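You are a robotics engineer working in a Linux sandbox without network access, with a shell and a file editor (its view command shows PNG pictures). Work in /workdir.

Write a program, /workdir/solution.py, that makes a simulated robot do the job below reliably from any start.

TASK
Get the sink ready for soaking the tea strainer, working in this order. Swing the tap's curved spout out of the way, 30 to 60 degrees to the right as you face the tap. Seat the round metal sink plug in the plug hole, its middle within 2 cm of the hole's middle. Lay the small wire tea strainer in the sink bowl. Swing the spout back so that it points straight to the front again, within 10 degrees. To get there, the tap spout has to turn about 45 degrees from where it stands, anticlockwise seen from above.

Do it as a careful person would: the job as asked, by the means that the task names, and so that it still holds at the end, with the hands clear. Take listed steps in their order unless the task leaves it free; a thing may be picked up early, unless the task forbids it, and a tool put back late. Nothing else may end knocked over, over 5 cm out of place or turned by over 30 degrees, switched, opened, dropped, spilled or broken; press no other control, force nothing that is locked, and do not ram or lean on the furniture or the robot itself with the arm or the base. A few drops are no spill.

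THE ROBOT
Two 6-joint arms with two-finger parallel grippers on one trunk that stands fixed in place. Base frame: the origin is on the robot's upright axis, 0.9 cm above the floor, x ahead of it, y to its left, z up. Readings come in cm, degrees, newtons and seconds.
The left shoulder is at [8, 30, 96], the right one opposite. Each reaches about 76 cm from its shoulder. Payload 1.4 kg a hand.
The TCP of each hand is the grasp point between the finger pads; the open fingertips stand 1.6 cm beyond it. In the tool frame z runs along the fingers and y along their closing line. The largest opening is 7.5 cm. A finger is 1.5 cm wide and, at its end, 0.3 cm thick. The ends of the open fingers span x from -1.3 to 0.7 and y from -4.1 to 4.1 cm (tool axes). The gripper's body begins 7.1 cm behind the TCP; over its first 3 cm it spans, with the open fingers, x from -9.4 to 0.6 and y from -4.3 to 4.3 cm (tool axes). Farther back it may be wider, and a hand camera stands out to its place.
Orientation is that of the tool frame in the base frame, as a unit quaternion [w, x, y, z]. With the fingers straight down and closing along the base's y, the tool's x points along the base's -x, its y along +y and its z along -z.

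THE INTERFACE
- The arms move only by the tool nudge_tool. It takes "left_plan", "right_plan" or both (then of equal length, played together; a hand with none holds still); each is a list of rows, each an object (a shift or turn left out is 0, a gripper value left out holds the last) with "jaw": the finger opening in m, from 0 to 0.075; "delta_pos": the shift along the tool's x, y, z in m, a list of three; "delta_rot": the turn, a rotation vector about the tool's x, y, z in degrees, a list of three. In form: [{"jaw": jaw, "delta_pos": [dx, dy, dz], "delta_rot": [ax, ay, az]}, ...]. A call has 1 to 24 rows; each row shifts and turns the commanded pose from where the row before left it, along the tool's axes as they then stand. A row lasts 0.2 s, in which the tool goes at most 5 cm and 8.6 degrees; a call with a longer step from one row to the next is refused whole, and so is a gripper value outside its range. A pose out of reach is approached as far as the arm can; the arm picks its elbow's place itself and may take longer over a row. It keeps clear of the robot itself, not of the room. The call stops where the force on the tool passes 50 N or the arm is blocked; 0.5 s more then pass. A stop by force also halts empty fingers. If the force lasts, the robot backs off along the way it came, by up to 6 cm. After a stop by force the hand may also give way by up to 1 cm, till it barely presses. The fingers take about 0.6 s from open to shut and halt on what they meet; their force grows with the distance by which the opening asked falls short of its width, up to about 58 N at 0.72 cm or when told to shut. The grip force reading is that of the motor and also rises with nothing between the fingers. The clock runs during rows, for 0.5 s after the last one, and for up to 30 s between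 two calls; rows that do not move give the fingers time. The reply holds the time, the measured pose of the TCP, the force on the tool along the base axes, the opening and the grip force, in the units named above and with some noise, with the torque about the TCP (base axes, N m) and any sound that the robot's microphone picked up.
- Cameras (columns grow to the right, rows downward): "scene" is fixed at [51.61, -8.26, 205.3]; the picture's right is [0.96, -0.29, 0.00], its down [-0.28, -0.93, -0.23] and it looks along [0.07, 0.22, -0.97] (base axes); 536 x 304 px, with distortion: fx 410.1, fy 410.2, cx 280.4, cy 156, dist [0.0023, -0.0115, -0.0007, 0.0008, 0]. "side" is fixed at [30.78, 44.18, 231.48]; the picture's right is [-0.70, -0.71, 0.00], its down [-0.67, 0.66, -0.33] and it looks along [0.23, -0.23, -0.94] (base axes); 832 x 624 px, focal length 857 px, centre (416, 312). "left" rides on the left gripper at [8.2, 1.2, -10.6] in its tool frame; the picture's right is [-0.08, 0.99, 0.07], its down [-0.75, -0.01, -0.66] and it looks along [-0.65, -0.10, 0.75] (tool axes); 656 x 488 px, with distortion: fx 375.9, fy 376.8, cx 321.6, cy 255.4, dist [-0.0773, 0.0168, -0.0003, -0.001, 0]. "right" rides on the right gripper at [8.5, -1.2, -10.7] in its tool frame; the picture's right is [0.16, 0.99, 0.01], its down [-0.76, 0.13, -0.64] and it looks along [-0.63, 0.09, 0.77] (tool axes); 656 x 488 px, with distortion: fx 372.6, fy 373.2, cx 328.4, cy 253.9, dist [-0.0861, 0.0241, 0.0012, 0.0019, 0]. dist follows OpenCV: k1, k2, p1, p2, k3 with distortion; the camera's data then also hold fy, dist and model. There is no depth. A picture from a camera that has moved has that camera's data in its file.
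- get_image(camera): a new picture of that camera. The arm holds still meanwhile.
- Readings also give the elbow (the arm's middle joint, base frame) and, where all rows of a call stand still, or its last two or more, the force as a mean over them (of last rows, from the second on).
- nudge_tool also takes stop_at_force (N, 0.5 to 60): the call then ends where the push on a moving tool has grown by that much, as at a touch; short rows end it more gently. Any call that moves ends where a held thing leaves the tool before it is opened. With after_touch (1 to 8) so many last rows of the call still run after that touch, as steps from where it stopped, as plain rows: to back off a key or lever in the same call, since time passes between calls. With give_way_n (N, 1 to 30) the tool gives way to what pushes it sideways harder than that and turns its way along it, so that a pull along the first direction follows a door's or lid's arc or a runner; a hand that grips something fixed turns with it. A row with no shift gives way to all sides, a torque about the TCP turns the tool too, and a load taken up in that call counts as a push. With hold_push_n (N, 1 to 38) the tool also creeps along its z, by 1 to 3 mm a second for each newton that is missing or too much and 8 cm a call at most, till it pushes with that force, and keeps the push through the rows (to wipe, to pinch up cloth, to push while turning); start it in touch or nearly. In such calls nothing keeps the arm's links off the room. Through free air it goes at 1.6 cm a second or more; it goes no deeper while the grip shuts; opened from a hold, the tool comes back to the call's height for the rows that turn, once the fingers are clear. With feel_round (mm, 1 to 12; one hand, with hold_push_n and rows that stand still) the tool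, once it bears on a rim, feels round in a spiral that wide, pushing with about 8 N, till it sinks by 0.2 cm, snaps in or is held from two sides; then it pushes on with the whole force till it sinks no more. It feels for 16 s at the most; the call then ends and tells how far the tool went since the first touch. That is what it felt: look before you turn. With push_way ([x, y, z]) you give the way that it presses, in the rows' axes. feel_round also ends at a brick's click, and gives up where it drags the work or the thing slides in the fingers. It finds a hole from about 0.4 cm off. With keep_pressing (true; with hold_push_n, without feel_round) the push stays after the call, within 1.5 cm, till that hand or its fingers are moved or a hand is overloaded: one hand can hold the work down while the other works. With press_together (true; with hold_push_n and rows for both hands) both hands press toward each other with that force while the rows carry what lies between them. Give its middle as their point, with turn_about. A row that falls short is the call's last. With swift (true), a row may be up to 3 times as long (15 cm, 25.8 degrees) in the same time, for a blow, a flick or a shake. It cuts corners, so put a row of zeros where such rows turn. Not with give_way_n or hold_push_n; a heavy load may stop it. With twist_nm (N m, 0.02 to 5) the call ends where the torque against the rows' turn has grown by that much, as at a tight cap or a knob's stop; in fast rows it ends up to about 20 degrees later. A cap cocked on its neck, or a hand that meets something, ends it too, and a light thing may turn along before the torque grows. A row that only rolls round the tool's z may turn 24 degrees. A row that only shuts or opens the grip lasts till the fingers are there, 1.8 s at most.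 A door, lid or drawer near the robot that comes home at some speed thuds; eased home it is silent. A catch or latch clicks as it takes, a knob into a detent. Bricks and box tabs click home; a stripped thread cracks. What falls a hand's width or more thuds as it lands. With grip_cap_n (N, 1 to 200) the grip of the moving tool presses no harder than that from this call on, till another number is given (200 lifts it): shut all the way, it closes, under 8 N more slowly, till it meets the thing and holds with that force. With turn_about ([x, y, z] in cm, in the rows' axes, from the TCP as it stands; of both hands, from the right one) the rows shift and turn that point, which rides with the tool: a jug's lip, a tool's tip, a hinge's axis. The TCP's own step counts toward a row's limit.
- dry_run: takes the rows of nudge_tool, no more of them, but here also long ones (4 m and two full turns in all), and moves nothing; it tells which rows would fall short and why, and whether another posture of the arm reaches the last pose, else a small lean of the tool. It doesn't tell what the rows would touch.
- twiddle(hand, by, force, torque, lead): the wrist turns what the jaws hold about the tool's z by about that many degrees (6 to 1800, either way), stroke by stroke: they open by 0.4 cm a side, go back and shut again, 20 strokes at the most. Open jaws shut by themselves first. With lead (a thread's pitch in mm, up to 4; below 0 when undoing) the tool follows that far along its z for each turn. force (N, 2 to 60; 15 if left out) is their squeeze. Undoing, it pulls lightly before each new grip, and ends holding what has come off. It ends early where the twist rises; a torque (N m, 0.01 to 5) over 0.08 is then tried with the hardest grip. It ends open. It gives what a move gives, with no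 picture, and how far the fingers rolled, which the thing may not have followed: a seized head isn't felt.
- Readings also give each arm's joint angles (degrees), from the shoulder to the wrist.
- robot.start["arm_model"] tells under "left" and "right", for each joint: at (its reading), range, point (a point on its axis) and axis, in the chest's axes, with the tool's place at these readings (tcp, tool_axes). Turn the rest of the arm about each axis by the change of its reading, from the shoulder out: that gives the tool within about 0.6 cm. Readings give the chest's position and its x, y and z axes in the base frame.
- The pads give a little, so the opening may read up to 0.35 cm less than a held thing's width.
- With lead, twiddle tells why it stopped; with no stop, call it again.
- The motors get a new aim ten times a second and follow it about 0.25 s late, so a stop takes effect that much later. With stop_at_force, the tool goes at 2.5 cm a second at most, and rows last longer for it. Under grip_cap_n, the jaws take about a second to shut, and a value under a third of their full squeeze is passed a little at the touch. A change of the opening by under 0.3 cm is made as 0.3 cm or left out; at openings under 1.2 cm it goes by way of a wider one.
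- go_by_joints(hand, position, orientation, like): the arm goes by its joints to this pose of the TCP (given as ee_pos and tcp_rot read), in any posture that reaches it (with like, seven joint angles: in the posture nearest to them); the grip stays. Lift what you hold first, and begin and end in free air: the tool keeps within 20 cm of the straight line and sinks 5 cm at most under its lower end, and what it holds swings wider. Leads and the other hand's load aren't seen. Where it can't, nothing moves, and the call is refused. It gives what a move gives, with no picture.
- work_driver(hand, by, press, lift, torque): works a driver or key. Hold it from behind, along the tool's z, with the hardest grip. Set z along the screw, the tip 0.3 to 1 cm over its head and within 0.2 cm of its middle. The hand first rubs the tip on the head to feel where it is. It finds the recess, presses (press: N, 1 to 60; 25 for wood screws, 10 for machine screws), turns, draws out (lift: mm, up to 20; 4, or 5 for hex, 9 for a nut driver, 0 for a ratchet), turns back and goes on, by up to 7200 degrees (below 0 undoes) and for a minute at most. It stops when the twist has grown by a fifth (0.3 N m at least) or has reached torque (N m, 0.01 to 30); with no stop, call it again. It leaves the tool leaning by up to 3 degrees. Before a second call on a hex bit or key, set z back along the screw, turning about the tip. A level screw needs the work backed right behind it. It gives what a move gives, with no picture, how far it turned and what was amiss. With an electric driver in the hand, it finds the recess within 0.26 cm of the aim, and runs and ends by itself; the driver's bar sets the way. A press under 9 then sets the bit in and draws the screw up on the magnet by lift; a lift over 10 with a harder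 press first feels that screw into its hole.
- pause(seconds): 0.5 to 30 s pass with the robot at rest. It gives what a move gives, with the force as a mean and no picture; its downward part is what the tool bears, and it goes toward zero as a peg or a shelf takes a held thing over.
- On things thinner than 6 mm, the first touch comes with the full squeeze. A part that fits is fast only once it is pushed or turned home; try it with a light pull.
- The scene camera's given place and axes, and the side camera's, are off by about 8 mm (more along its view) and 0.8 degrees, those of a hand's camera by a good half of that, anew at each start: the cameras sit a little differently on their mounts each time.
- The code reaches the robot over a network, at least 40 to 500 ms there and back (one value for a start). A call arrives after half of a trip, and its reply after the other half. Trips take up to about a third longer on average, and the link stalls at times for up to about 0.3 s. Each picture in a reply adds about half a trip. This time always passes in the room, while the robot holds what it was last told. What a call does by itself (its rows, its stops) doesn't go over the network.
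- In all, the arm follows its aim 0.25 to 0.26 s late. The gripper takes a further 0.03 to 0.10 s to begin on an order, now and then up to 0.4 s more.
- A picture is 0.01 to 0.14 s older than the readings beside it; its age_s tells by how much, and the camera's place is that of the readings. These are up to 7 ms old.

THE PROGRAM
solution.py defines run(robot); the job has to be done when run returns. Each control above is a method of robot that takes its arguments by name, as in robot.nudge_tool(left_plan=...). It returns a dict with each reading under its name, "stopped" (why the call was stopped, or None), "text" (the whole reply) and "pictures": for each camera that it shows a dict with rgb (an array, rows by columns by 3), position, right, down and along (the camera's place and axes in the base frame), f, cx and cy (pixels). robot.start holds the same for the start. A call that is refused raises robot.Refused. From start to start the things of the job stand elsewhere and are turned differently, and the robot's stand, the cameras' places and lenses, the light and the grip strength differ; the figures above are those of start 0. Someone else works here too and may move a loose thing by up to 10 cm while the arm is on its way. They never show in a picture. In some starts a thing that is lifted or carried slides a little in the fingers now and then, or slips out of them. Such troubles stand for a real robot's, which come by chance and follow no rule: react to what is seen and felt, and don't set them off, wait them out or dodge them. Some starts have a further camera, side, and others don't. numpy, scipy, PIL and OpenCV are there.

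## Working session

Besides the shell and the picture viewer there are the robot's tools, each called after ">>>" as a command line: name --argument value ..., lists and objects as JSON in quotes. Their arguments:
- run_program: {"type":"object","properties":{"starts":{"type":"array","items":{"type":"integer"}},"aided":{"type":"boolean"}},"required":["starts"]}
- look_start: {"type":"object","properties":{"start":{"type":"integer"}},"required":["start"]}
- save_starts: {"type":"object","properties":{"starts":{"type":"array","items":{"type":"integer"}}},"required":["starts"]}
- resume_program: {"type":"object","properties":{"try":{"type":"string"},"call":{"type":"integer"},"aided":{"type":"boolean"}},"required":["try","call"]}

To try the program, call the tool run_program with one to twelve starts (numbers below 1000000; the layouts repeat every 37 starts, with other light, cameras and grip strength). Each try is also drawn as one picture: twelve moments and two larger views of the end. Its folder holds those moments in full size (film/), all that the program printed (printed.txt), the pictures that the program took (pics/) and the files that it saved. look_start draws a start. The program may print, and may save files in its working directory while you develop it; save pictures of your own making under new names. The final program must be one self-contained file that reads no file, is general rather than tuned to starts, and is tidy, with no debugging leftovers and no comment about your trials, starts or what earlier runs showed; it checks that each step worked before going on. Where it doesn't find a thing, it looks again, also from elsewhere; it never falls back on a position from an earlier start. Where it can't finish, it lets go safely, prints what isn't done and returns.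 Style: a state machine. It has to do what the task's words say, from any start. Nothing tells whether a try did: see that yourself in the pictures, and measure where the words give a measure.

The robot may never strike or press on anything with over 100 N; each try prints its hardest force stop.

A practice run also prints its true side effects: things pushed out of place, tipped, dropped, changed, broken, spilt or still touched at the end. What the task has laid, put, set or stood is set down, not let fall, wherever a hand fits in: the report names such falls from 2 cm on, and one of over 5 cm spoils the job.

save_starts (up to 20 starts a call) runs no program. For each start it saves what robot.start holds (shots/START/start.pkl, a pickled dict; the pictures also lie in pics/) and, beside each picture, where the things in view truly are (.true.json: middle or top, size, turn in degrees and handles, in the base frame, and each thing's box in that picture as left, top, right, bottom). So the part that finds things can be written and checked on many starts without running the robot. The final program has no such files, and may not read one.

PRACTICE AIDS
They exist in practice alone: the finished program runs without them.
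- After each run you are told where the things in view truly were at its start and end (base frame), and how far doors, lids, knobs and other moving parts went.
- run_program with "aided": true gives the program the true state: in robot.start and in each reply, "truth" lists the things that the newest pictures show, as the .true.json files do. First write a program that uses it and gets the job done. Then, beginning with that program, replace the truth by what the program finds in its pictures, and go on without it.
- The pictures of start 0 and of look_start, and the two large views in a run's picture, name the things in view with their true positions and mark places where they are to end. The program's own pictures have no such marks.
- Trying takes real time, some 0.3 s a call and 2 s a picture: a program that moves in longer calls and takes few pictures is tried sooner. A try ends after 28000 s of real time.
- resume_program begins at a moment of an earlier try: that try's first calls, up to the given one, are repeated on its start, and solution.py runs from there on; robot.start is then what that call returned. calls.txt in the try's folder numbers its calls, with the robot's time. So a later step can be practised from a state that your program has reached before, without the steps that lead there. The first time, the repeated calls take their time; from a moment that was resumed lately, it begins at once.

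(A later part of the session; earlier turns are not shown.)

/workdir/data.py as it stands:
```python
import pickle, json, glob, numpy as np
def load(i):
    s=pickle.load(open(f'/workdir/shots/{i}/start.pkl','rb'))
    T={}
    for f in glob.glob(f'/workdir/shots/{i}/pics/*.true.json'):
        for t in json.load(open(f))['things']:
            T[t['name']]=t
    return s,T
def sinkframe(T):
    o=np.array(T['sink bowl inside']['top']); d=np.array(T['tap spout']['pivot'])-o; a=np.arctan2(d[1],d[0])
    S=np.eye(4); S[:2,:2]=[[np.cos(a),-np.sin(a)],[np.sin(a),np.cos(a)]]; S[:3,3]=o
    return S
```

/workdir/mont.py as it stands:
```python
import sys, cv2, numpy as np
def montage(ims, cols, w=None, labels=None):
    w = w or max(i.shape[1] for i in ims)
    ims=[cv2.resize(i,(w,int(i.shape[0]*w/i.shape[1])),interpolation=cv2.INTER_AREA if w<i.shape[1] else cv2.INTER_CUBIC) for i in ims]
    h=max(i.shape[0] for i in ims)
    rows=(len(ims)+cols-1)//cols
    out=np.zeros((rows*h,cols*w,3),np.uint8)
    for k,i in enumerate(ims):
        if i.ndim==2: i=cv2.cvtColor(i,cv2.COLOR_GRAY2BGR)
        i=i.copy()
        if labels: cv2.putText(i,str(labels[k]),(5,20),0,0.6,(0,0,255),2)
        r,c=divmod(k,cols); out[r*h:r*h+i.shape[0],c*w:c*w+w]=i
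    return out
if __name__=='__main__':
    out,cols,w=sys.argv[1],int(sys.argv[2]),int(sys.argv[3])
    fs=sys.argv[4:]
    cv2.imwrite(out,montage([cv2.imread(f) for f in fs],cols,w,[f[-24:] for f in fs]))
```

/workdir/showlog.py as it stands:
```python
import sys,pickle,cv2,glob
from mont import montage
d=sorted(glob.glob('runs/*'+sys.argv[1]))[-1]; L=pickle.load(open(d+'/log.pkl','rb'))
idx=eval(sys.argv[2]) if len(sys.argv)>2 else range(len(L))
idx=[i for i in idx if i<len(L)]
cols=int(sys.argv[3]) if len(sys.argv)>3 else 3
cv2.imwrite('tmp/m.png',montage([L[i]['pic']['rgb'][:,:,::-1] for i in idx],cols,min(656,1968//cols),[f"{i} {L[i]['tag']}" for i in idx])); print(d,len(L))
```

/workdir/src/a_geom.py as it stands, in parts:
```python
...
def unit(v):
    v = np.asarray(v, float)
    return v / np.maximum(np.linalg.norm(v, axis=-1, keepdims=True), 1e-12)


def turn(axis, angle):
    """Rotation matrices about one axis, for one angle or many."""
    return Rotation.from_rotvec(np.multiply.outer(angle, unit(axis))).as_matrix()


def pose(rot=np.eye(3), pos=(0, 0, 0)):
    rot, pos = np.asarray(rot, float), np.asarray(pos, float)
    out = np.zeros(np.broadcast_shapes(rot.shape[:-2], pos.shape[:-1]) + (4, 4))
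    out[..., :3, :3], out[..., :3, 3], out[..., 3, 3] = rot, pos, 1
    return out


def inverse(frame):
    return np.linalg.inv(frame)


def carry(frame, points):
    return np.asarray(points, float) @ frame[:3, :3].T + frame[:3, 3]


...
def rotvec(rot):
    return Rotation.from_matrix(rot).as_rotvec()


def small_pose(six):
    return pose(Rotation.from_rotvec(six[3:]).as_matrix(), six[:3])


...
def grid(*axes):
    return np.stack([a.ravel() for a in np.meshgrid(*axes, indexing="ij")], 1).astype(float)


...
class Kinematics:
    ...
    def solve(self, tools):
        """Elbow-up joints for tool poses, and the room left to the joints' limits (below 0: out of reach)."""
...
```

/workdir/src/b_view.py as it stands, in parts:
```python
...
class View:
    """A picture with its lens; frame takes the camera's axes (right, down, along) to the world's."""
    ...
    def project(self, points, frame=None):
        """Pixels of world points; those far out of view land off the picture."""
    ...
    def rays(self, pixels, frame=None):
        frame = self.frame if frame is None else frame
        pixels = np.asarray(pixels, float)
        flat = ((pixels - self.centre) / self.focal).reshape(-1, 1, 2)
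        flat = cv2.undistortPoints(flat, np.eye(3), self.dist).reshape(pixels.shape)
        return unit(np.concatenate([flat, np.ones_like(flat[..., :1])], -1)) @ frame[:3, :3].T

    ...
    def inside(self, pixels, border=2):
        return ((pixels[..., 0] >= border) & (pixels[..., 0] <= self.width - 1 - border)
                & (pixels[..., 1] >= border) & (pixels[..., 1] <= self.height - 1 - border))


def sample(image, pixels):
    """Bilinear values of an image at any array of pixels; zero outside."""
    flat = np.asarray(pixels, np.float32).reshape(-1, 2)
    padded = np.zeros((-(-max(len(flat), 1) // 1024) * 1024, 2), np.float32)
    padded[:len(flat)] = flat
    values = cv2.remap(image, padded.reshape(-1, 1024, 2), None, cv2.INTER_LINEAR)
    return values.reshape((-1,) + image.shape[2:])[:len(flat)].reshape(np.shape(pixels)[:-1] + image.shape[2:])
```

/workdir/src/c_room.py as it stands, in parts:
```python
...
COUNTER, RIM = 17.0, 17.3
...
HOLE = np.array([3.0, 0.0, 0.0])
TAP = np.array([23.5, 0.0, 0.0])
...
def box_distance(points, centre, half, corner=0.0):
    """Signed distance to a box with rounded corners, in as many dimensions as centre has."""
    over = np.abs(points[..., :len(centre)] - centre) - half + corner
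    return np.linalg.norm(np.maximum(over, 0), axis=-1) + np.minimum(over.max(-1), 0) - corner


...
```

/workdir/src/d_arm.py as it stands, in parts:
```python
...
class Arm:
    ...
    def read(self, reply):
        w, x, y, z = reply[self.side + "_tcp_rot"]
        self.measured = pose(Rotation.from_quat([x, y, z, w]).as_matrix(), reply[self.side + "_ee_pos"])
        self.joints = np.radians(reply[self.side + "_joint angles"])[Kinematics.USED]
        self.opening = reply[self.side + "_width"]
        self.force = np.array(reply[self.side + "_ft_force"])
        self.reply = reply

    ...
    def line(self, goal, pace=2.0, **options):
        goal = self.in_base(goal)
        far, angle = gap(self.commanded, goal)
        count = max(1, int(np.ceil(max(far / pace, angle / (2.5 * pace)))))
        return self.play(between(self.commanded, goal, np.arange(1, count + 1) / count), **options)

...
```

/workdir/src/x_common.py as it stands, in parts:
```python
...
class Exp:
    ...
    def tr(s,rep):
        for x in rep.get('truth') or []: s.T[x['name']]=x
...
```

View /workdir/tmp/m.png

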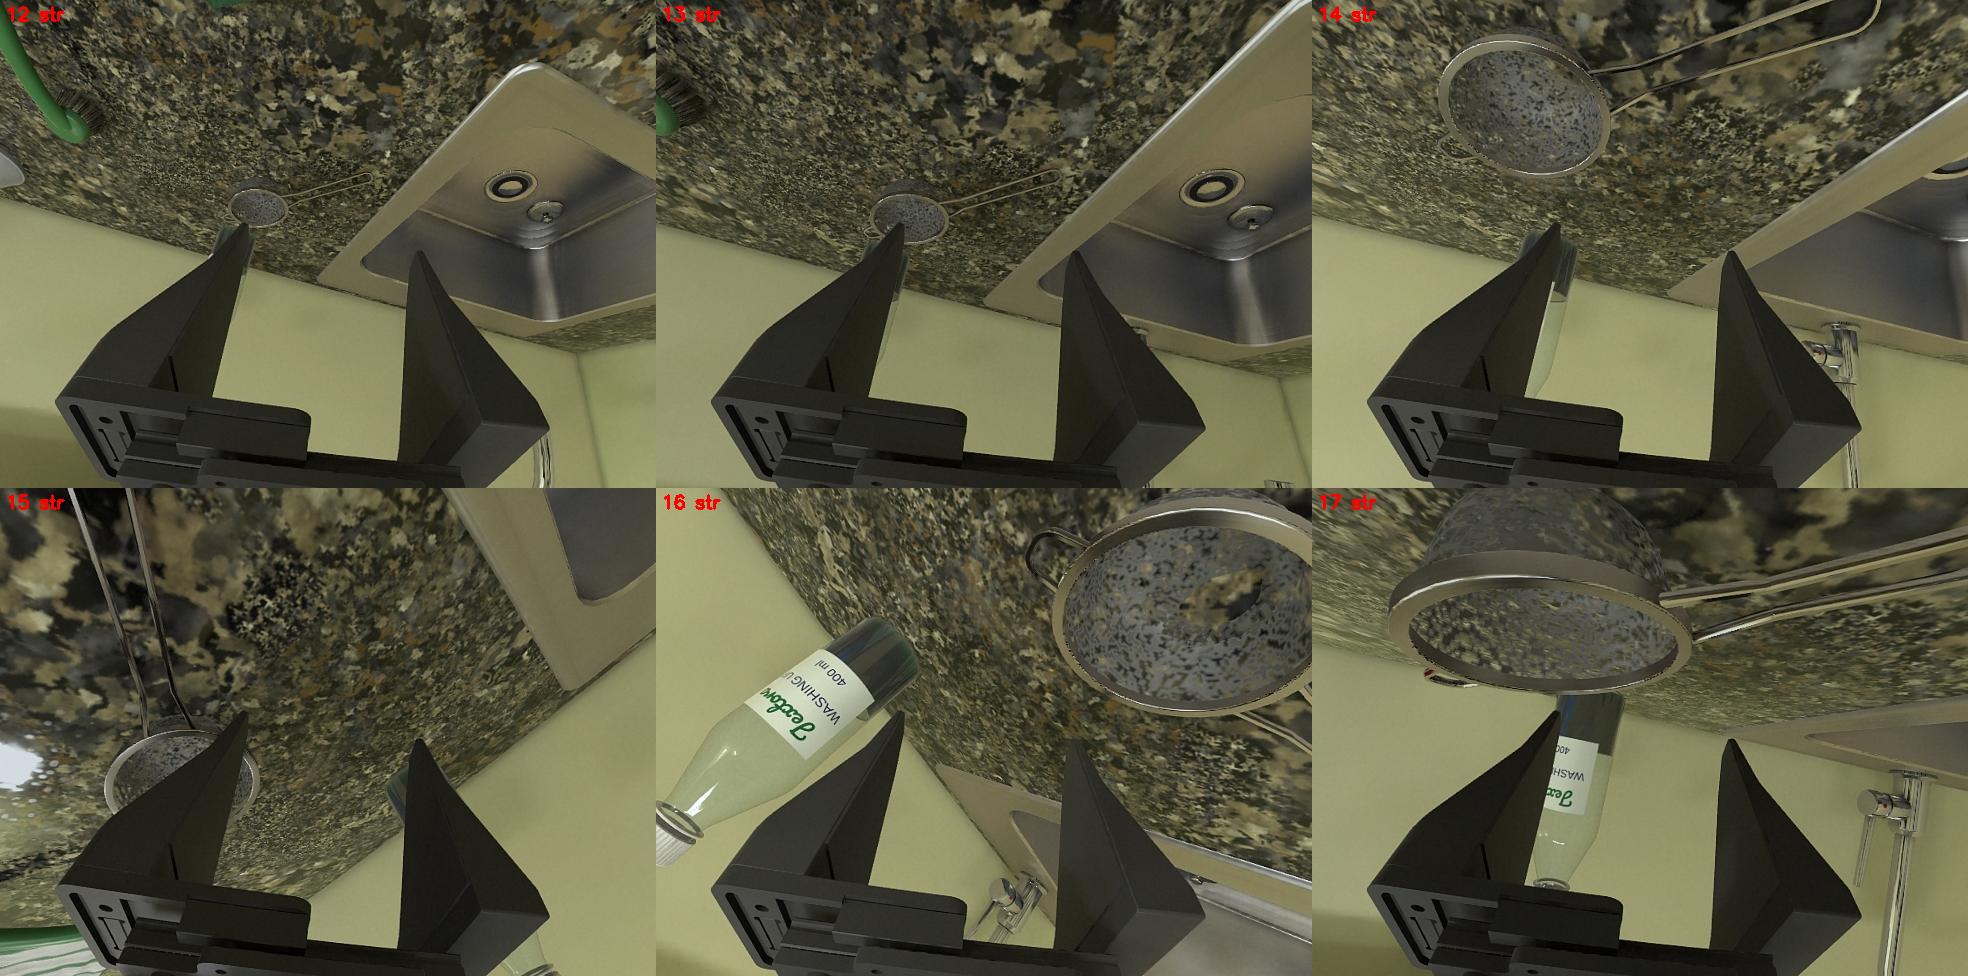

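```bash
cd /workdir
python3 - <<'E'
import pickle,cv2,numpy as np
L=pickle.load(open('/workdir/runs/004_start13/log.pkl','rb'))
out=[]
for i,(x0,x1) in ((3,(80,600)),(1,(80,600))):
    y0,y1=205,450;k=3
    im=L[i]['pic']['rgb'][y0:y1,x0:x1,::-1]; im=(255*(im/255.)**.55).astype(np.uint8)
    im=cv2.resize(im,None,fx=k,fy=k,interpolation=cv2.INTER_CUBIC)
    for x in range(x0,x1,20):
        cv2.putText(im,str(x),((x-x0)*k-10,10),0,.4,(0,0,255))
        for y in range(220,y1,20): cv2.circle(im,((x-x0)*k+1,(y-y0)*k+1),1,(0,0,255),-1); cv2.putText(im,str(y),(0,(y-y0)*k+4),0,.4,(0,0,255))
    out.append(im)
cv2.imwrite('tmp/m.png',np.vstack(out))
E
```

```text
(no output)
```

View /workdir/tmp/m.png

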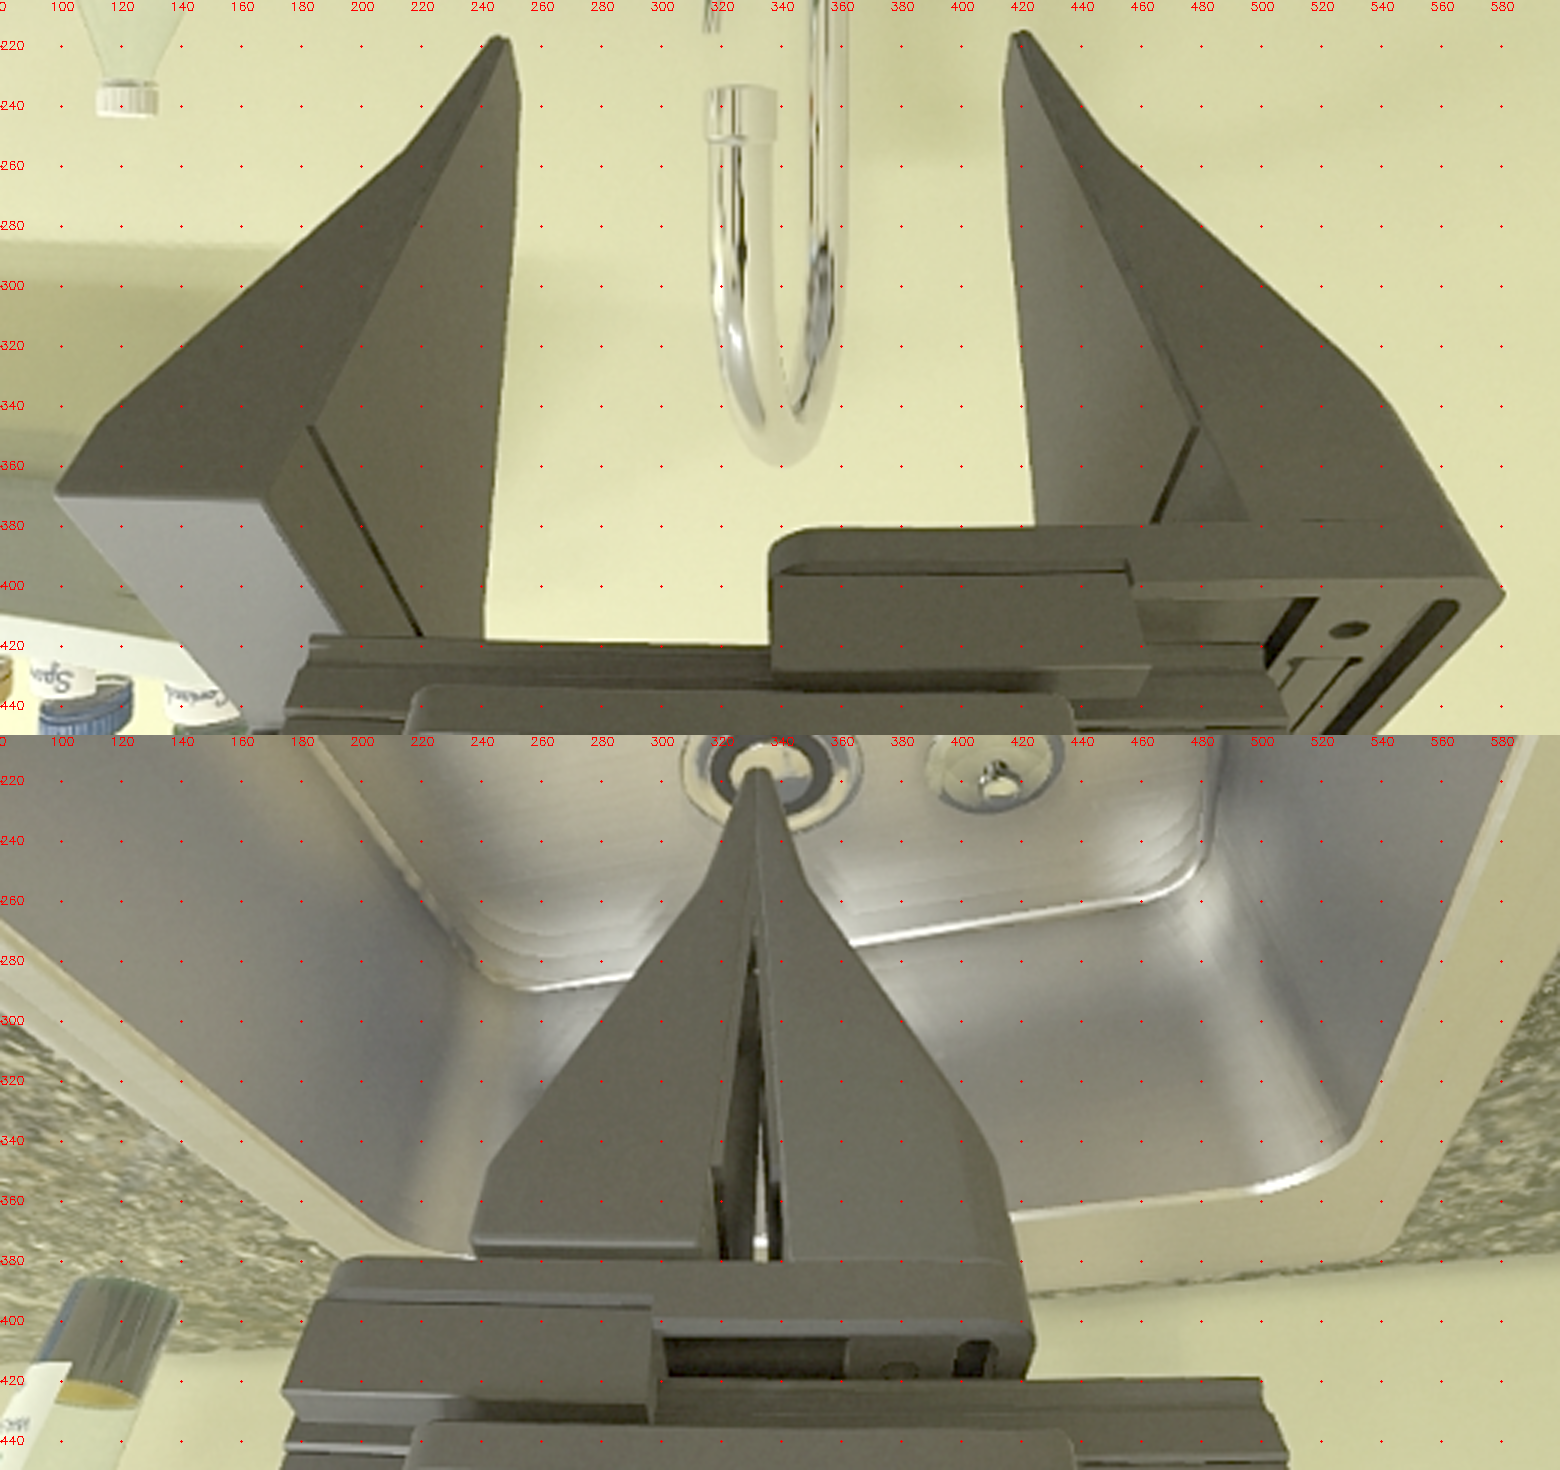

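```bash
cd /workdir; cat >> src/b_view.py <<'E'


def blur(image, sigma):
    return cv2.GaussianBlur(image, (0, 0), sigma) if sigma else image


def strokes(*lines):
    """An outline: rows of a point and the direction of its line."""
    return np.concatenate([np.c_[line, unit(np.gradient(line, axis=0))] for line in lines])


def circle(radius, height, count=72, centre=(0, 0, 0), span=(0, 2 * np.pi)):
    angles = span[0] + (span[1] - span[0]) * (np.arange(count) + 0.5) / count
    return np.c_[radius * np.cos(angles), radius * np.sin(angles), np.full(count, height)] + centre


def tube_sides(line, radius, eye):
    """The two silhouettes of a tube round a line, as seen from eye."""
    sideways = unit(np.cross(np.gradient(line, axis=0), line - eye))
    return line + radius * sideways, line - radius * sideways


def moved(frame, outline):
    return np.c_[carry(frame, outline[:, :3]), outline[:, 3:] @ frame[:3, :3].T]


class Edges:
    """The directions of a picture's edges, free of brightness and colour, for matching outlines."""

    def __init__(self, view, hidden=None):
        self.view = view
        self.open = np.ones(view.rgb.shape[:2], np.float32) if hidden is None else np.float32(~hidden)
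        image = blur(np.log(view.rgb.astype(np.float32) + 25), 0.7)
        gx, gy = cv2.Scharr(image, -1, 1, 0) / 32, cv2.Scharr(image, -1, 0, 1) / 32
        energy = (gx * gx + gy * gy).sum(2)
        doubled = np.dstack([(gx * gx - gy * gy).sum(2), 2 * (gx * gy).sum(2)])
        grain = np.percentile(blur(energy, 2)[self.open > 0], 15)
        field = doubled * (self.open / (0.5 * energy + blur(energy, 2.5) + 3 * grain + 1e-4))[..., None]
        self.fields = {0: field - blur(field, 9) * self.open[..., None]}
        scatter = blur(energy, 2) - np.linalg.norm(blur(doubled, 2), axis=2)
        self.speckle = scatter / (scatter + 0.1 * blur(energy, 2) + 4 * grain + 1e-4)

    def field(self, soft):
        if soft not in self.fields:
            self.fields[soft] = blur(self.fields[0], soft) * np.float32(np.hypot(soft, 1.2) / 1.2)
        return self.fields[soft]

    def trace(self, outline, frames):
        """Pixels and unit normals of an outline that stands at frames."""
        rots = np.swapaxes(frames[..., :3, :3], -1, -2)
        points = outline[:, :3] @ rots + frames[..., None, :3, 3]
        pixels = self.view.project(points)
        along = unit(self.view.project(points + 0.02 * outline[:, 3:] @ rots) - pixels)
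        return pixels, along[..., ::-1] * (1, -1)

    def response(self, pixels, normals, soft=0):
        found = sample(self.field(soft), pixels)
        nx, ny = normals[..., 0], normals[..., 1]
        return found[..., 0] * (nx * nx - ny * ny) + found[..., 1] * 2 * nx * ny

    def match(self, outline, frames, soft=0):
        """How well an outline lies on edges at each of the frames: 0 by chance, about 1 at best."""
        frames = frames.reshape(-1, 4, 4)
        if not len(outline):
            return np.zeros(len(frames))
        parts = np.array_split(frames, 1 + len(frames) * len(outline) // 100000)
        return np.concatenate([self.response(*self.trace(outline, part), soft).mean(1) for part in parts])

    def shown(self, outline, frame, spacing=0.0):
        """The part of an outline that is in the picture and not behind the hand, thinned to a spacing in pixels."""
        pixels = self.view.project(carry(frame, outline[:, :3]))
        keep = self.view.inside(pixels) & (sample(self.open, pixels) > 0.5)
        outline, pixels = outline[keep], pixels[keep]
        if spacing and len(outline):
            run = np.cumsum(np.minimum(np.linalg.norm(np.diff(pixels, axis=0, prepend=0), axis=1), spacing))
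            outline = outline[np.diff(run // spacing, prepend=-1) > 0]
        return outline

    def settle(self, outline, place, spread, start=None, reaches=(4, 3, 2, 2, 1.5, 1.5, 1.2, 1.2)):
        """Draws an outline onto the nearest edges. place turns parameters into its frame; spread is their prior."""
        spread = np.asarray(spread, float)
        values = np.zeros(len(spread)) if start is None else np.array(start, float)
        if len(outline) < 10:
            return values
        for reach in reaches:
            pixels, normals = self.trace(outline, place(values))
            offsets = np.arange(-2.5 * reach, 2.5 * reach + 0.01, 0.5)
            profile = self.response(pixels[:, None] + offsets[:, None] * normals[:, None], normals[:, None])
            profile = np.minimum(profile, ndimage.uniform_filter1d(profile, 5, axis=0))
            pull = np.maximum(profile, 0) ** 3 * np.exp(-0.5 * (offsets / reach) ** 2)
            miss = pull @ offsets / (pull.sum(1) + 1e-9)
            trust = pull.sum(1) / (pull.sum(1) + 0.25) / reach ** 2
            slopes = np.stack([((self.view.project(carry(place(values + 0.01 * step), outline[:, :3])) - pixels)
                                * normals).sum(1) * 100 for step in np.diag(spread)], 1)
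            normal = slopes.T * trust @ slopes + np.eye(len(spread))
            values += 1.3 * spread * np.linalg.solve(normal, slopes.T * trust @ miss - values / spread)
        return values
E
cat > dev.py <<'E'
import sys,glob,pickle,time
exec(''.join(open(f).read() for f in sorted(glob.glob('/workdir/src/[a-w]_*.py'))))
from data import load,sinkframe
from mont import montage
np.set_printoptions(precision=2,suppress=True,linewidth=200)
def toolof(s,h):
    return pose(Rotation.from_quat(s[h+'_tcp_rot'],scalar_first=True).as_matrix(),s[h+'_ee_pos'])
def draw(v,sets,k=1,box=None,gamma=1):
    im=v.rgb[:,:,::-1]; im=(255*(im/255.)**gamma).astype(np.uint8)
    x0,y0=0,0
    if box is not None:
        x0,y0,x1,y1=[int(b) for b in box]
        im=cv2.warpAffine(im,np.float32([[1,0,-x0],[0,1,-y0]]),(x1-x0,y1-y0))
    im=cv2.resize(im,None,fx=k,fy=k,interpolation=cv2.INTER_CUBIC)
    for pts,col in sets:
        for u in v.project(np.asarray(pts)[:,:3]):
            cv2.circle(im,tuple(np.round(((u-[x0,y0]+.5)*k-.5)*4).astype(int).tolist()),3,col,-1,16,2)
    return im
def runlog(name):
    return pickle.load(open(sorted(glob.glob('/workdir/runs/*'+name+'*'))[-1]+'/log.pkl','rb'))
E
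cat > t1.py <<'E'
from dev import *
L=runlog('004'); l=L[3]; v=View(l['pic']); v.frame=inverse(l['tool'])@v.frame
def onp(px,ax,val):
    r=v.rays(np.array(px,float)); e=v.frame[:3,3]; return e+r*(val-e[ax])/r[ax]
for p in [(243,217),(214,256),(114,344),(97,368),(423,215),(450,254),(535,330),(581,402),(167,371),(337,385)]: print(p,onp(p,0,.6))
for p in [(249,218),(253,237),(244,380)]: print(p,onp(p,1,-3.75))
for p in [(417,216),(414,235),(425,380)]: print(p,onp(p,1,3.75))
# fit
def model(P,w):
    outer=np.array([(P[0],P[1],1.5),(.6,P[2],-1.2),(.6,P[3],-4.0)])
    inner=np.array([(P[4],0,1.2),(P[5],P[6],-3.)])
    lines=[]
    for sgn in(-1,1):
        for pl in (outer,inner):
            q=(pl+[0,w/2,0])*[1,sgn,1]
            for a,b in zip(q[:-1],q[1:]): lines.append(np.linspace(a,b,18))
        lines.append(np.linspace((P[0],sgn*(w/2+.03),P[7]),(P[0],sgn*(w/2+.22),P[7]),5))
    lines.append(np.linspace((.6,w/2-3.2,P[8]),(.6,w/2-1.5,P[8]),14))
    return strokes(*lines)
P=np.array([.45,.3,.58,2.2,-.7,-5,0,1.6,-5.4])
D=[]
for i in range(40):
    s,T=load(i)
    for h in('left','right'):
        v=View(s['pictures'][h]); v.frame=inverse(toolof(s,h))@v.frame; D.append([Edges(v),s[h+'_width'],None])
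G=grid(*[np.arange(-1.2,1.21,.15)]*3)
place=lambda x:small_pose(x)
for it in range(5):
    sc=[];A=np.eye(9)*20;b=np.zeros(9)
    for d in D:
        e,w,x=d; o=model(P,w)
        if it in(0,2): x=np.r_[G[np.argmax(e.match(o[::3],pose(pos=G),2))],0,0,0]
        x=e.settle(o,place,[.4]*3+[.005]*3,x); d[2]=x; sc.append(e.match(o,place(x))[0])
        if sc[-1]>.35:
            px,n=e.trace(o,place(x)); off=np.arange(-4,4.1,.5); pr=np.maximum(e.response(px[:,None]+off[:,None]*n[:,None],n[:,None]),0)**3*np.exp(-off**2/12)
            miss=pr@off/(pr.sum(1)+1e-9); tr=pr.sum(1)/(pr.sum(1)+.5)
            J=np.stack([((e.trace(model(P+.001*s,w),place(x))[0]-px)*n).sum(1)*1000 for s in np.eye(9)]+[((e.trace(o,place(x+.001*s))[0]-px)*n).sum(1)*1000 for s in np.eye(6)[:3]],1)
            H=J.T*tr@J; g=J.T*tr@miss; H[9:,9:]+=np.eye(3)*30; g[9:]-=30*x[:3]
            K=H[:9,9:]@np.linalg.inv(H[9:,9:]); A+=H[:9,:9]-K@H[9:,:9]; b+=g[:9]-K@g[9:]
    sc=np.array(sc); xs=np.array([d[2] for d in D]); print(P,np.percentile(sc,[0,10,50,90]),xs[sc>.35].mean(0),xs[sc>.35].std(0))
    P+=np.linalg.solve(A,b)
cv2.imwrite('tmp/m.png',montage([draw(D[k][0].view,[(moved(place(D[k][2]),model(P,7.5)),(0,0,255))],box=(80,150,600,450),gamma=.7) for k in np.argsort(sc)[[0,1,2,3,20,60]]],3))
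E
python3 t1.py
```

```text
(243, 217) [ 0.6  -3.7   1.31]
(214, 256) [ 0.6  -4.13 -1.39]
(114, 344) [ 0.6  -5.78 -5.31]
(97, 368) [ 0.6  -5.81 -6.05]
(423, 215) [0.6  4.07 1.41]
(450, 254) [ 0.6   4.49 -1.29]
(535, 330) [ 0.6   5.98 -4.75]
(581, 402) [ 0.6   6.05 -6.81]
(167, 371) [ 0.6  -3.91 -6.07]
(337, 385) [ 0.6   0.41 -6.35]
(249, 218) [-0.03 -3.75  2.24]
(253, 237) [-1.16 -3.75  2.28]
(244, 380) [-5.25 -3.75 -2.91]
(417, 216) [0.7  3.75 1.17]
(414, 235) [-0.27  3.75  1.16]
(425, 380) [-3.6   3.75 -3.79]
[ 0.45  0.3   0.58  2.2  -0.7  -5.    0.    1.6  -5.4 ] [0.15 0.21 0.3  0.41] [ 0.13 -0.09 -0.24  0.    0.   -0.  ] [0.49 0.3  0.59 0.   0.   0.  ]
[ 0.53  0.32  0.74  2.18 -0.93 -4.88  0.18  1.67 -5.39] [0.19 0.33 0.48 0.64] [-0.04  0.01 -0.21  0.    0.01 -0.  ] [0.44 0.3  0.52 0.   0.01 0.  ]
[ 0.51  0.32  0.77  2.01 -0.99 -4.68  0.2   1.67 -5.5 ] [0.35 0.54 0.65 0.82] [-0.11  0.   -0.    0.    0.    0.  ] [0.44 0.3  0.53 0.   0.   0.  ]
[ 0.5   0.3   0.73  1.93 -1.05 -4.56  0.17  1.63 -5.53] [0.37 0.54 0.67 0.84] [-0.06  0.    0.    0.    0.   -0.  ] [0.44 0.3  0.52 0.   0.   0.  ]
[ 0.5   0.29  0.71  1.89 -1.06 -4.55  0.16  1.62 -5.53] [0.37 0.53 0.68 0.84] [-0.04  0.   -0.    0.    0.    0.  ] [0.44 0.3  0.52 0.   0.   0.  ]
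```

View /workdir/tmp/m.png

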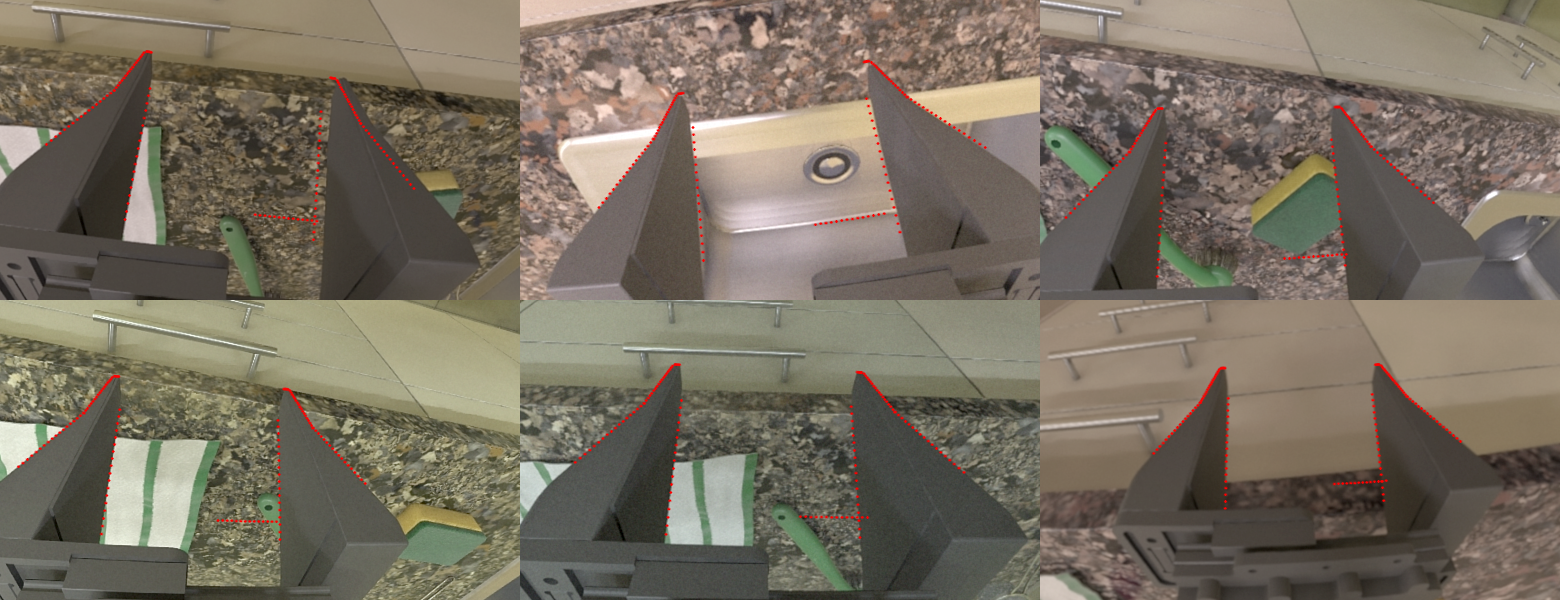

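```bash
cd /workdir; cat > src/e_find.py <<'E'


# ---------------------------------------------------------------- finding the fingers and the sink

def best_apart(trials, scores, apart, count):
    """Indices of the best trials that differ from one another by at least apart in some parameter."""
    order, chosen = np.argsort(-scores)[:20000], []
    while len(order) and len(chosen) < count:
        chosen.append(order[0])
        order = order[(np.abs(trials[order] - trials[order[0]]) >= apart).any(1)]
    return chosen


def finger_outline(opening):
    edges = (((0.5, 0.29, 1.5), (0.6, 0.71, -1.2), 18), ((0.6, 0.71, -1.2), (0.6, 1.87, -4.0), 18),
             ((-1.06, 0.0, 1.2), (-4.55, 0.16, -3.0), 24), ((0.5, 0.03, 1.62), (0.5, 0.22, 1.62), 4))
    return strokes(*[(np.linspace(*edge) + (0, opening / 2, 0)) * (1, side, 1) for side in (-1, 1) for edge in edges])


def hand_mask(view, camera, opening):
    """Where the gripper covers its own camera's picture."""
    finger = np.array([(0.6, 0, 1.7), (0.6, 0.3, 1.7), (-1.1, 0, 1.3), (-6.5, 0.1, -4.5), (0.6, 2.3, -4.8),
                       (0.6, 2.3, -7.0), (-6.5, 2.3, -7.0), (-6.5, 0, -7.0)]) + (0, opening / 2, 0)
    mask = np.zeros((view.height, view.width), np.uint8)
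    for part in (finger, finger * (1, -1, 1), grid((0.6, -9), (-4.6, 4.6), (-5.9, -11))):
        cv2.fillConvexPoly(mask, cv2.convexHull(np.int32(view.project(part, camera))), 1)
    return cv2.dilate(mask, np.ones((9, 9), np.uint8)) > 0


def fit_camera(picture, camera, opening):
    """The hand camera's place in the tool frame, corrected by where the open fingers show; and the fit's score."""
    view = View(picture)
    view.frame = camera
    edges, outline = Edges(view), finger_outline(opening)
    shifts = grid(np.arange(-1.2, 1.21, 0.08), np.arange(-1.2, 1.21, 0.16), np.arange(-2, 2.1, 0.25)) @ camera[:3, :3].T
    scores = edges.match(outline[::2], pose(pos=shifts), 1.5)
    fits = [small_pose(edges.settle(outline, small_pose, [0.5] * 3 + [0.004] * 3, np.r_[shifts[k], 0, 0, 0]))
            for k in best_apart(shifts, scores, 0.3, 6)]
    scores = edges.match(outline, np.array(fits))
    return inverse(fits[scores.argmax()]) @ camera, scores.max()


def rounded_box(centre, half, corner, height, step=0.25):
    points = []
    for k, signs in enumerate(((1, 1), (-1, 1), (-1, -1), (1, -1), (1, 1))):
        middle = np.r_[np.add(centre, np.subtract(half, corner) * signs), 0]
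        points.append(circle(corner, height, 16, middle, (k * np.pi / 2, (k + 1) * np.pi / 2)))
    points = np.concatenate(points)[:65]
    run = np.r_[0, np.cumsum(np.linalg.norm(np.diff(points, axis=0), axis=1))]
    return np.stack([np.interp(np.arange(0, run[-1], step), run, column) for column in points.T], 1)


def in_sight(points, eye):
    """Which points the counter doesn't hide from eye."""
    if eye[2] <= RIM:
        return (points[..., 2] < COUNTER) & (box_distance(eye, (0, 0), (18.2, 22.7), 5) < 0)
    share = np.maximum(RIM - points[..., 2:3], 0) / (eye[2] - np.minimum(points[..., 2:3], RIM))
    at_rim = points[..., :3] + share * (eye - points[..., :3])
    return (points[..., 2] > COUNTER - 0.6) | (box_distance(at_rim, (0, 0), (18.2, 22.7), 5) < -0.3)


SP = np.array([3.0, 25.5, 27.0, 2.0, 17.1, 18.2, 22.7, 5.0, 17.0, 17.6, 22.1, 4.5, 0.3, 4.5, 3.05, 2.1, 0.1, 30.5, 1.1, 2.1])


def sink_outline(eye):
    lines = [rounded_box((SP[0], 0), SP[1:3], SP[3], SP[4]), rounded_box((0, 0), SP[5:7], SP[7], SP[8]),
             rounded_box((0, 0), SP[9:11], SP[11], SP[12]),
             np.linspace((SP[17], -60, COUNTER), (SP[17], 40, COUNTER), 100),
             *[circle(radius, SP[16], centre=HOLE) for radius in SP[13:16]],
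             *tube_sides(np.linspace(TAP + 27 * Z, TAP + 38 * Z, 30), SP[18], eye),
             *tube_sides(np.linspace(TAP + 18.5 * Z, TAP + 25 * Z, 20), SP[19], eye)]
    outline = strokes(*lines)
    return outline[in_sight(outline, eye)]


def speckle_contrast(edges, frames, soft):
    """How much more speckled the counter round the sink shows than the steel rim, for each of the sink's frames."""
    stone = rounded_box((3, 0), (26.7, 28.7), 2, COUNTER, 3)
    steel = (3, 0, 0) + (stone - (3, 0, 0)) * (0.89, 0.88, 1)
    pairs = np.stack([stone, steel])
    maps = np.dstack([blur(edges.speckle * edges.open, soft) / (blur(edges.open, soft) + 1e-3), edges.open])
    scores = []
    for part in np.array_split(frames, 1 + len(frames) // 1000):
        points = pairs @ part[:, None, :3, :3].transpose(0, 1, 3, 2) + part[:, None, None, :3, 3]
        found = sample(maps, edges.view.project(points))
        scores.append(((found[:, 0, :, 0] - found[:, 1, :, 0]) * (found[..., 1].min(1) > 0.99)).mean(1))
    return np.concatenate(scores)


def level_pose(x, y, z, yaw):
    return pose(turn(Z, yaw), np.stack(np.broadcast_arrays(x, y, z), -1))


def find_sink(view):
    """The sink's frame from a fixed camera, searched all over the robot's reach; and the fit's score."""
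    edges = Edges(view)
    usual_floor = 91.0 - COUNTER
    trials = grid(np.arange(10, 85, 2), np.arange(-95, 96, 2), [usual_floor], np.radians(np.arange(-72, 73, 4)))
    facing = trials[:, 0] * np.cos(trials[:, 3]) + trials[:, 1] * np.sin(trials[:, 3])
    trials = trials[(facing > 45) & (facing < 95)]
    scores = speckle_contrast(edges, level_pose(*trials.T), 1.5)
    around = grid(np.arange(-3, 3.1, 0.75), np.arange(-3, 3.1, 0.75), [0], np.radians(np.arange(-4.5, 4.6, 1.5)))
    fits = []
    for k in best_apart(trials, scores, (4, 4, 1, 0.1), 12):
        near = level_pose(*(trials[k] + around).T)
        rough = level_pose(*trials[k])
        outline = edges.shown(sink_outline(carry(inverse(rough), view.frame[:3, 3])), rough, 3)
        rough = near[edges.match(outline[::2], near, 1.5).argmax()]
        fit = rough @ small_pose(edges.settle(outline, lambda six: rough @ small_pose(six),
                                              (3, 3, 2, 0.01, 0.01, 0.05)))
        fits.append((fit, edges.match(outline, fit)[0] + speckle_contrast(edges, fit[None], 1.5)[0]))
    return max(fits, key=lambda fit: fit[1])
E
cat > t2.py <<'E'
from dev import *
ims=[];sc=[];R=[]
for i in range(40):
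    s,T=load(i); S=sinkframe(T); out=f'{i:2d} '
    for h in('left','right'):
        c=inverse(toolof(s,h))@View(s['pictures'][h]).frame
        out+='%.2f '%fit_camera(s['pictures'][h],c,7.5)[1]
    for c in ('scene','side'):
        t=time.time(); v=View(s['pictures'][c]); F,score=find_sink(v); D=inverse(S)@F
        out+=f'| {score:.2f} {D[:3,3].round(1)} {np.degrees(rotvec(D[:3,:3])).round(1)} {time.time()-t:.1f}s'
        R.append((i,c,F,score))
        if c=='scene': ims.append(draw(v,[(moved(F,sink_outline(carry(inverse(F),v.frame[:3,3])))[::6],(0,0,255))])); sc.append(score)
    print(out)
pickle.dump(R,open('tmp/sinkfits.pkl','wb'))
o=np.argsort(sc)[:6]
cv2.imwrite('tmp/m.png',montage([ims[k] for k in o],3,None,list(o)))
E
python3 t2.py
```

```text
 0 0.78 0.67 | 0.91 [ 1.1  1.6 -1.2] [ 0.5 -0.7 -0.6] 0.9s| 0.85 [-1.8  0.7  0.4] [ 0.8  1.6 -0.1] 1.0s
 1 0.77 0.64 | 0.71 [ 1.   0.4 -1.6] [-0.2  0.3 -0.7] 0.6s| 0.82 [0.7 0.7 1.6] [-0.7  1.4  0.2] 1.1s
 2 0.72 0.58 | 0.73 [ 2.5 -0.7  0.6] [-0.5 -0.4 -0.1] 0.7s| 0.90 [-0.  -1.   0.9] [-0.6  0.4 -0.2] 1.0s
 3 1.01 0.87 | 0.63 [ 1.3  2.1 -0.3] [ 0.4 -0.9 -0.3] 0.6s| 0.91 [-0.4 -0.1  1. ] [-0.5  1.4 -0.4] 1.0s
 4 0.82 0.99 | 0.64 [-0.3  1.4  0.1] [0.2 0.4 0.4] 0.7s| 0.69 [-0.4  0.6 -0.8] [2.3 2.6 0.5] 1.0s
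 5 0.92 0.97 | 1.04 [-1.1  0.5  1.7] [-0.1  0.5 -0.6] 0.6s| 0.95 [-0.2  1.2  0.8] [1.  0.3 0.1] 0.9s
 6 0.73 0.69 | 0.32 [  -2.9 -104.7    4. ] [-0.3 -1.9 -2.6] 0.5s| 0.80 [-0.8 -1.   0.1] [-0.7  0.3  0. ] 0.9s
 7 0.95 1.00 | 0.99 [ 1.9 -0.9  0.5] [-0.6  0.1  0.1] 0.8s| 0.76 [ 0.9 -0.2 -0. ] [-0.3  0.  -0.1] 0.9s
 8 0.78 0.70 | 0.69 [1.2 0.6 1.4] [ 0.7 -0.4 -0. ] 0.5s| 0.87 [-0.8  0.3  0.5] [-0.5  1.  -0.3] 1.1s
 9 0.75 0.62 | 0.68 [-1.2  0.9  0.5] [0.5 0.1 0.3] 0.6s| 0.87 [-0.5 -0.7  1. ] [-0.5  0.3  0.2] 0.9s
10 0.90 0.67 | 0.73 [-0.9 -1.1  1.4] [0.1 0.1 0.4] 0.6s| 0.85 [-1.1 -0.1  0.4] [-1.   2.2 -0.5] 1.1s
11 0.81 0.71 | 0.77 [-2.1 -0.7 -1.2] [0.1 0.1 0.4] 0.6s| 0.73 [-0.5  0.7  0.8] [-0.6  1.4 -0.1] 0.9s
12 0.77 0.72 | 0.83 [-2.3 -0.3 -0.1] [-0.1  0.   0.5] 0.6s| 0.84 [ 0.4 -0.4  1.1] [-0.5  0.3 -0.2] 0.9s
13 0.85 0.64 | 0.84 [-0.6 -0.9 -1.2] [-0.1  0.4 -0.2] 0.6s| 0.88 [-0.7 -1.2  0.9] [-0.5  0.3 -0.2] 0.9s
14 0.77 0.76 | 0.63 [-0.1  0.5  0.4] [-0.2 -0.  -0.3] 0.6s| 0.77 [-0.6 -0.2  0.7] [-0.7  1.3 -0.5] 1.0s
15 0.74 0.74 | 0.99 [0.2 1.5 0.8] [ 0.8  0.5 -0.7] 0.8s| 0.90 [-0.2 -0.5  0.5] [ 0.6  1.4 -0.1] 0.9s
16 0.79 0.65 | 0.99 [ 0.2 -2.8  0.1] [-1.2  0.3 -0. ] 0.7s| 0.60 [ 0.7 -0.9 -0.3] [ 1.7 -0.   0.6] 1.0s
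17 0.84 0.81 | 0.72 [-0.7 -0.1  0.3] [ 0.1  0.1 -0.1] 0.6s| 0.88 [-0.6 -0.1 -1.1] [-0.2  0.5 -0.1] 1.0s
18 0.75 0.77 | 0.83 [ 1.3 -1.2 -0.3] [-0.1 -0.6  0.1] 0.6s| 0.85 [-0.4  0.7  1.6] [-0.1  0.4  0.4] 1.0s
19 0.80 0.95 | 0.81 [-0.8  0.2  1.3] [0.1 0.6 0.6] 0.7s| 0.85 [-1.1 -0.8  0.6] [-0.2  0.3  0.3] 0.8s
20 0.79 0.68 | 0.70 [ 2.2  0.7 -0.4] [ 0.6 -3.1 -1.3] 0.6s| 0.89 [ 0.6 -1.8  1.1] [-1.2  0.1 -0.4] 0.8s
21 0.74 0.61 | 0.93 [ 0.6 -2.4  0.1] [-0.5  0.5 -0.6] 0.6s| 0.53 [1.9 1.2 0.6] [ 2.2 -1.4  0.3] 0.8s
22 0.86 0.80 | 0.96 [ 1.2 -1.7 -0.4] [-0.8  0.3 -1.2] 0.7s| 0.63 [-0.5  0.7  0.2] [-0.2 -0.7 -0. ] 0.9s
23 0.81 0.90 | 0.90 [-2.3 -1.2 -1.3] [-0.4  1.4  0.2] 0.6s| 0.70 [-0.2 -1.   0.3] [0.1 1.2 0.2] 0.9s
24 0.97 0.90 | 0.98 [ 0.8 -1.   0.3] [-0.8 -0.3  0.7] 0.6s| 0.86 [-0.7  1.2  1.1] [1.  1.2 0.4] 0.9s
25 0.84 0.59 | 0.79 [ 0.1 -1.6  0. ] [ 0.  -0.1 -0.1] 0.5s| 0.78 [0.4 0.7 0.2] [-0.5  0.3  0.3] 0.9s
26 0.81 0.61 | 0.92 [ 0.1 -0.6 -0.4] [-0.3 -0.1 -0.1] 0.7s| 0.77 [ 0.7 -0.5  0.2] [-0.5 -0.4 -0.5] 1.0s
27 0.97 0.85 | 0.79 [ 1.3 -2.3 -0.6] [-0.6 -0.9 -0.2] 0.6s| 0.83 [0.1 0.4 0.6] [-0.2  0.4  0.3] 0.9s
28 0.75 0.78 | 0.88 [ 1.  -1.3  0.3] [ 0.1 -0.3 -0.4] 0.6s| 0.81 [-0.4  0.1  0.6] [-0.7  1.2  0.1] 1.0s
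29 0.81 0.70 | 0.86 [ 1.2 -1.   1.4] [-0.8  0.4 -0.1] 0.7s| 0.94 [-0.8 -0.3  0.7] [0.1 0.2 0.2] 0.7s
30 0.94 0.91 | 0.71 [ 1.3 -0.3 -0.9] [ 1.  -0.4  0. ] 0.6s| 0.86 [-0.2 -0.1  1. ] [0.2 1.4 0.1] 0.9s
31 0.73 0.70 | 0.57 [-2.1 -1.8 -1.4] [-0.5  0.5 -0.1] 0.5s| 0.85 [ 0.9 -0.8  0.6] [-0.7  0.5 -0.3] 0.9s
32 0.81 0.60 | 0.84 [-0.1 -1.2  1.4] [ 0.5  0.1 -0.2] 0.5s| 0.87 [1.4 0.4 0.3] [-0.5  0.3 -0.3] 1.0s
33 0.80 0.68 | 0.70 [-1.  -0.8 -0.2] [0.1 0.3 0.2] 0.5s| 0.81 [-0.2 -1.4 -0.7] [-0.8 -0.2  0. ] 1.0s
34 0.64 0.54 | 0.74 [ 0.2 -0.5  0.7] [ 0.3 -0.5 -0.2] 0.5s| 1.00 [0.9 0.5 2.1] [-0.5  0.7 -0.4] 1.0s
35 0.85 0.66 | 0.80 [-2.6  0.3  2.9] [0.9 0.3 0.9] 0.6s| 0.90 [-1.  -0.   0.5] [-0.7  1.   0. ] 1.0s
36 0.96 0.86 | 0.64 [-0.2 -0.1  2.6] [-0.3  1.1  0.8] 0.6s| 0.62 [ 0.2 -0.6 -0. ] [-0.1  0.7 -0.2] 0.9s
37 0.84 0.74 | 0.95 [-0.9  1.1  2.7] [-0.3  1.1 -0.1] 0.8s| 0.89 [0.6 0.8 1.9] [ 0.5 -0.3 -0.3] 0.7s
38 0.67 0.62 | 0.81 [-0.8  1.   1.5] [ 0.6 -0.1 -0.6] 0.6s| 0.91 [ 0.  -0.2  1.3] [-0.4 -0.1  0. ] 0.8s
39 0.74 0.60 | 0.81 [0.3 0.2 2.8] [ 0.4 -0.4  0.4] 0.7s| 1.02 [0.1 1.1 2.4] [ 1.  -0.3  0.2] 0.8s
```

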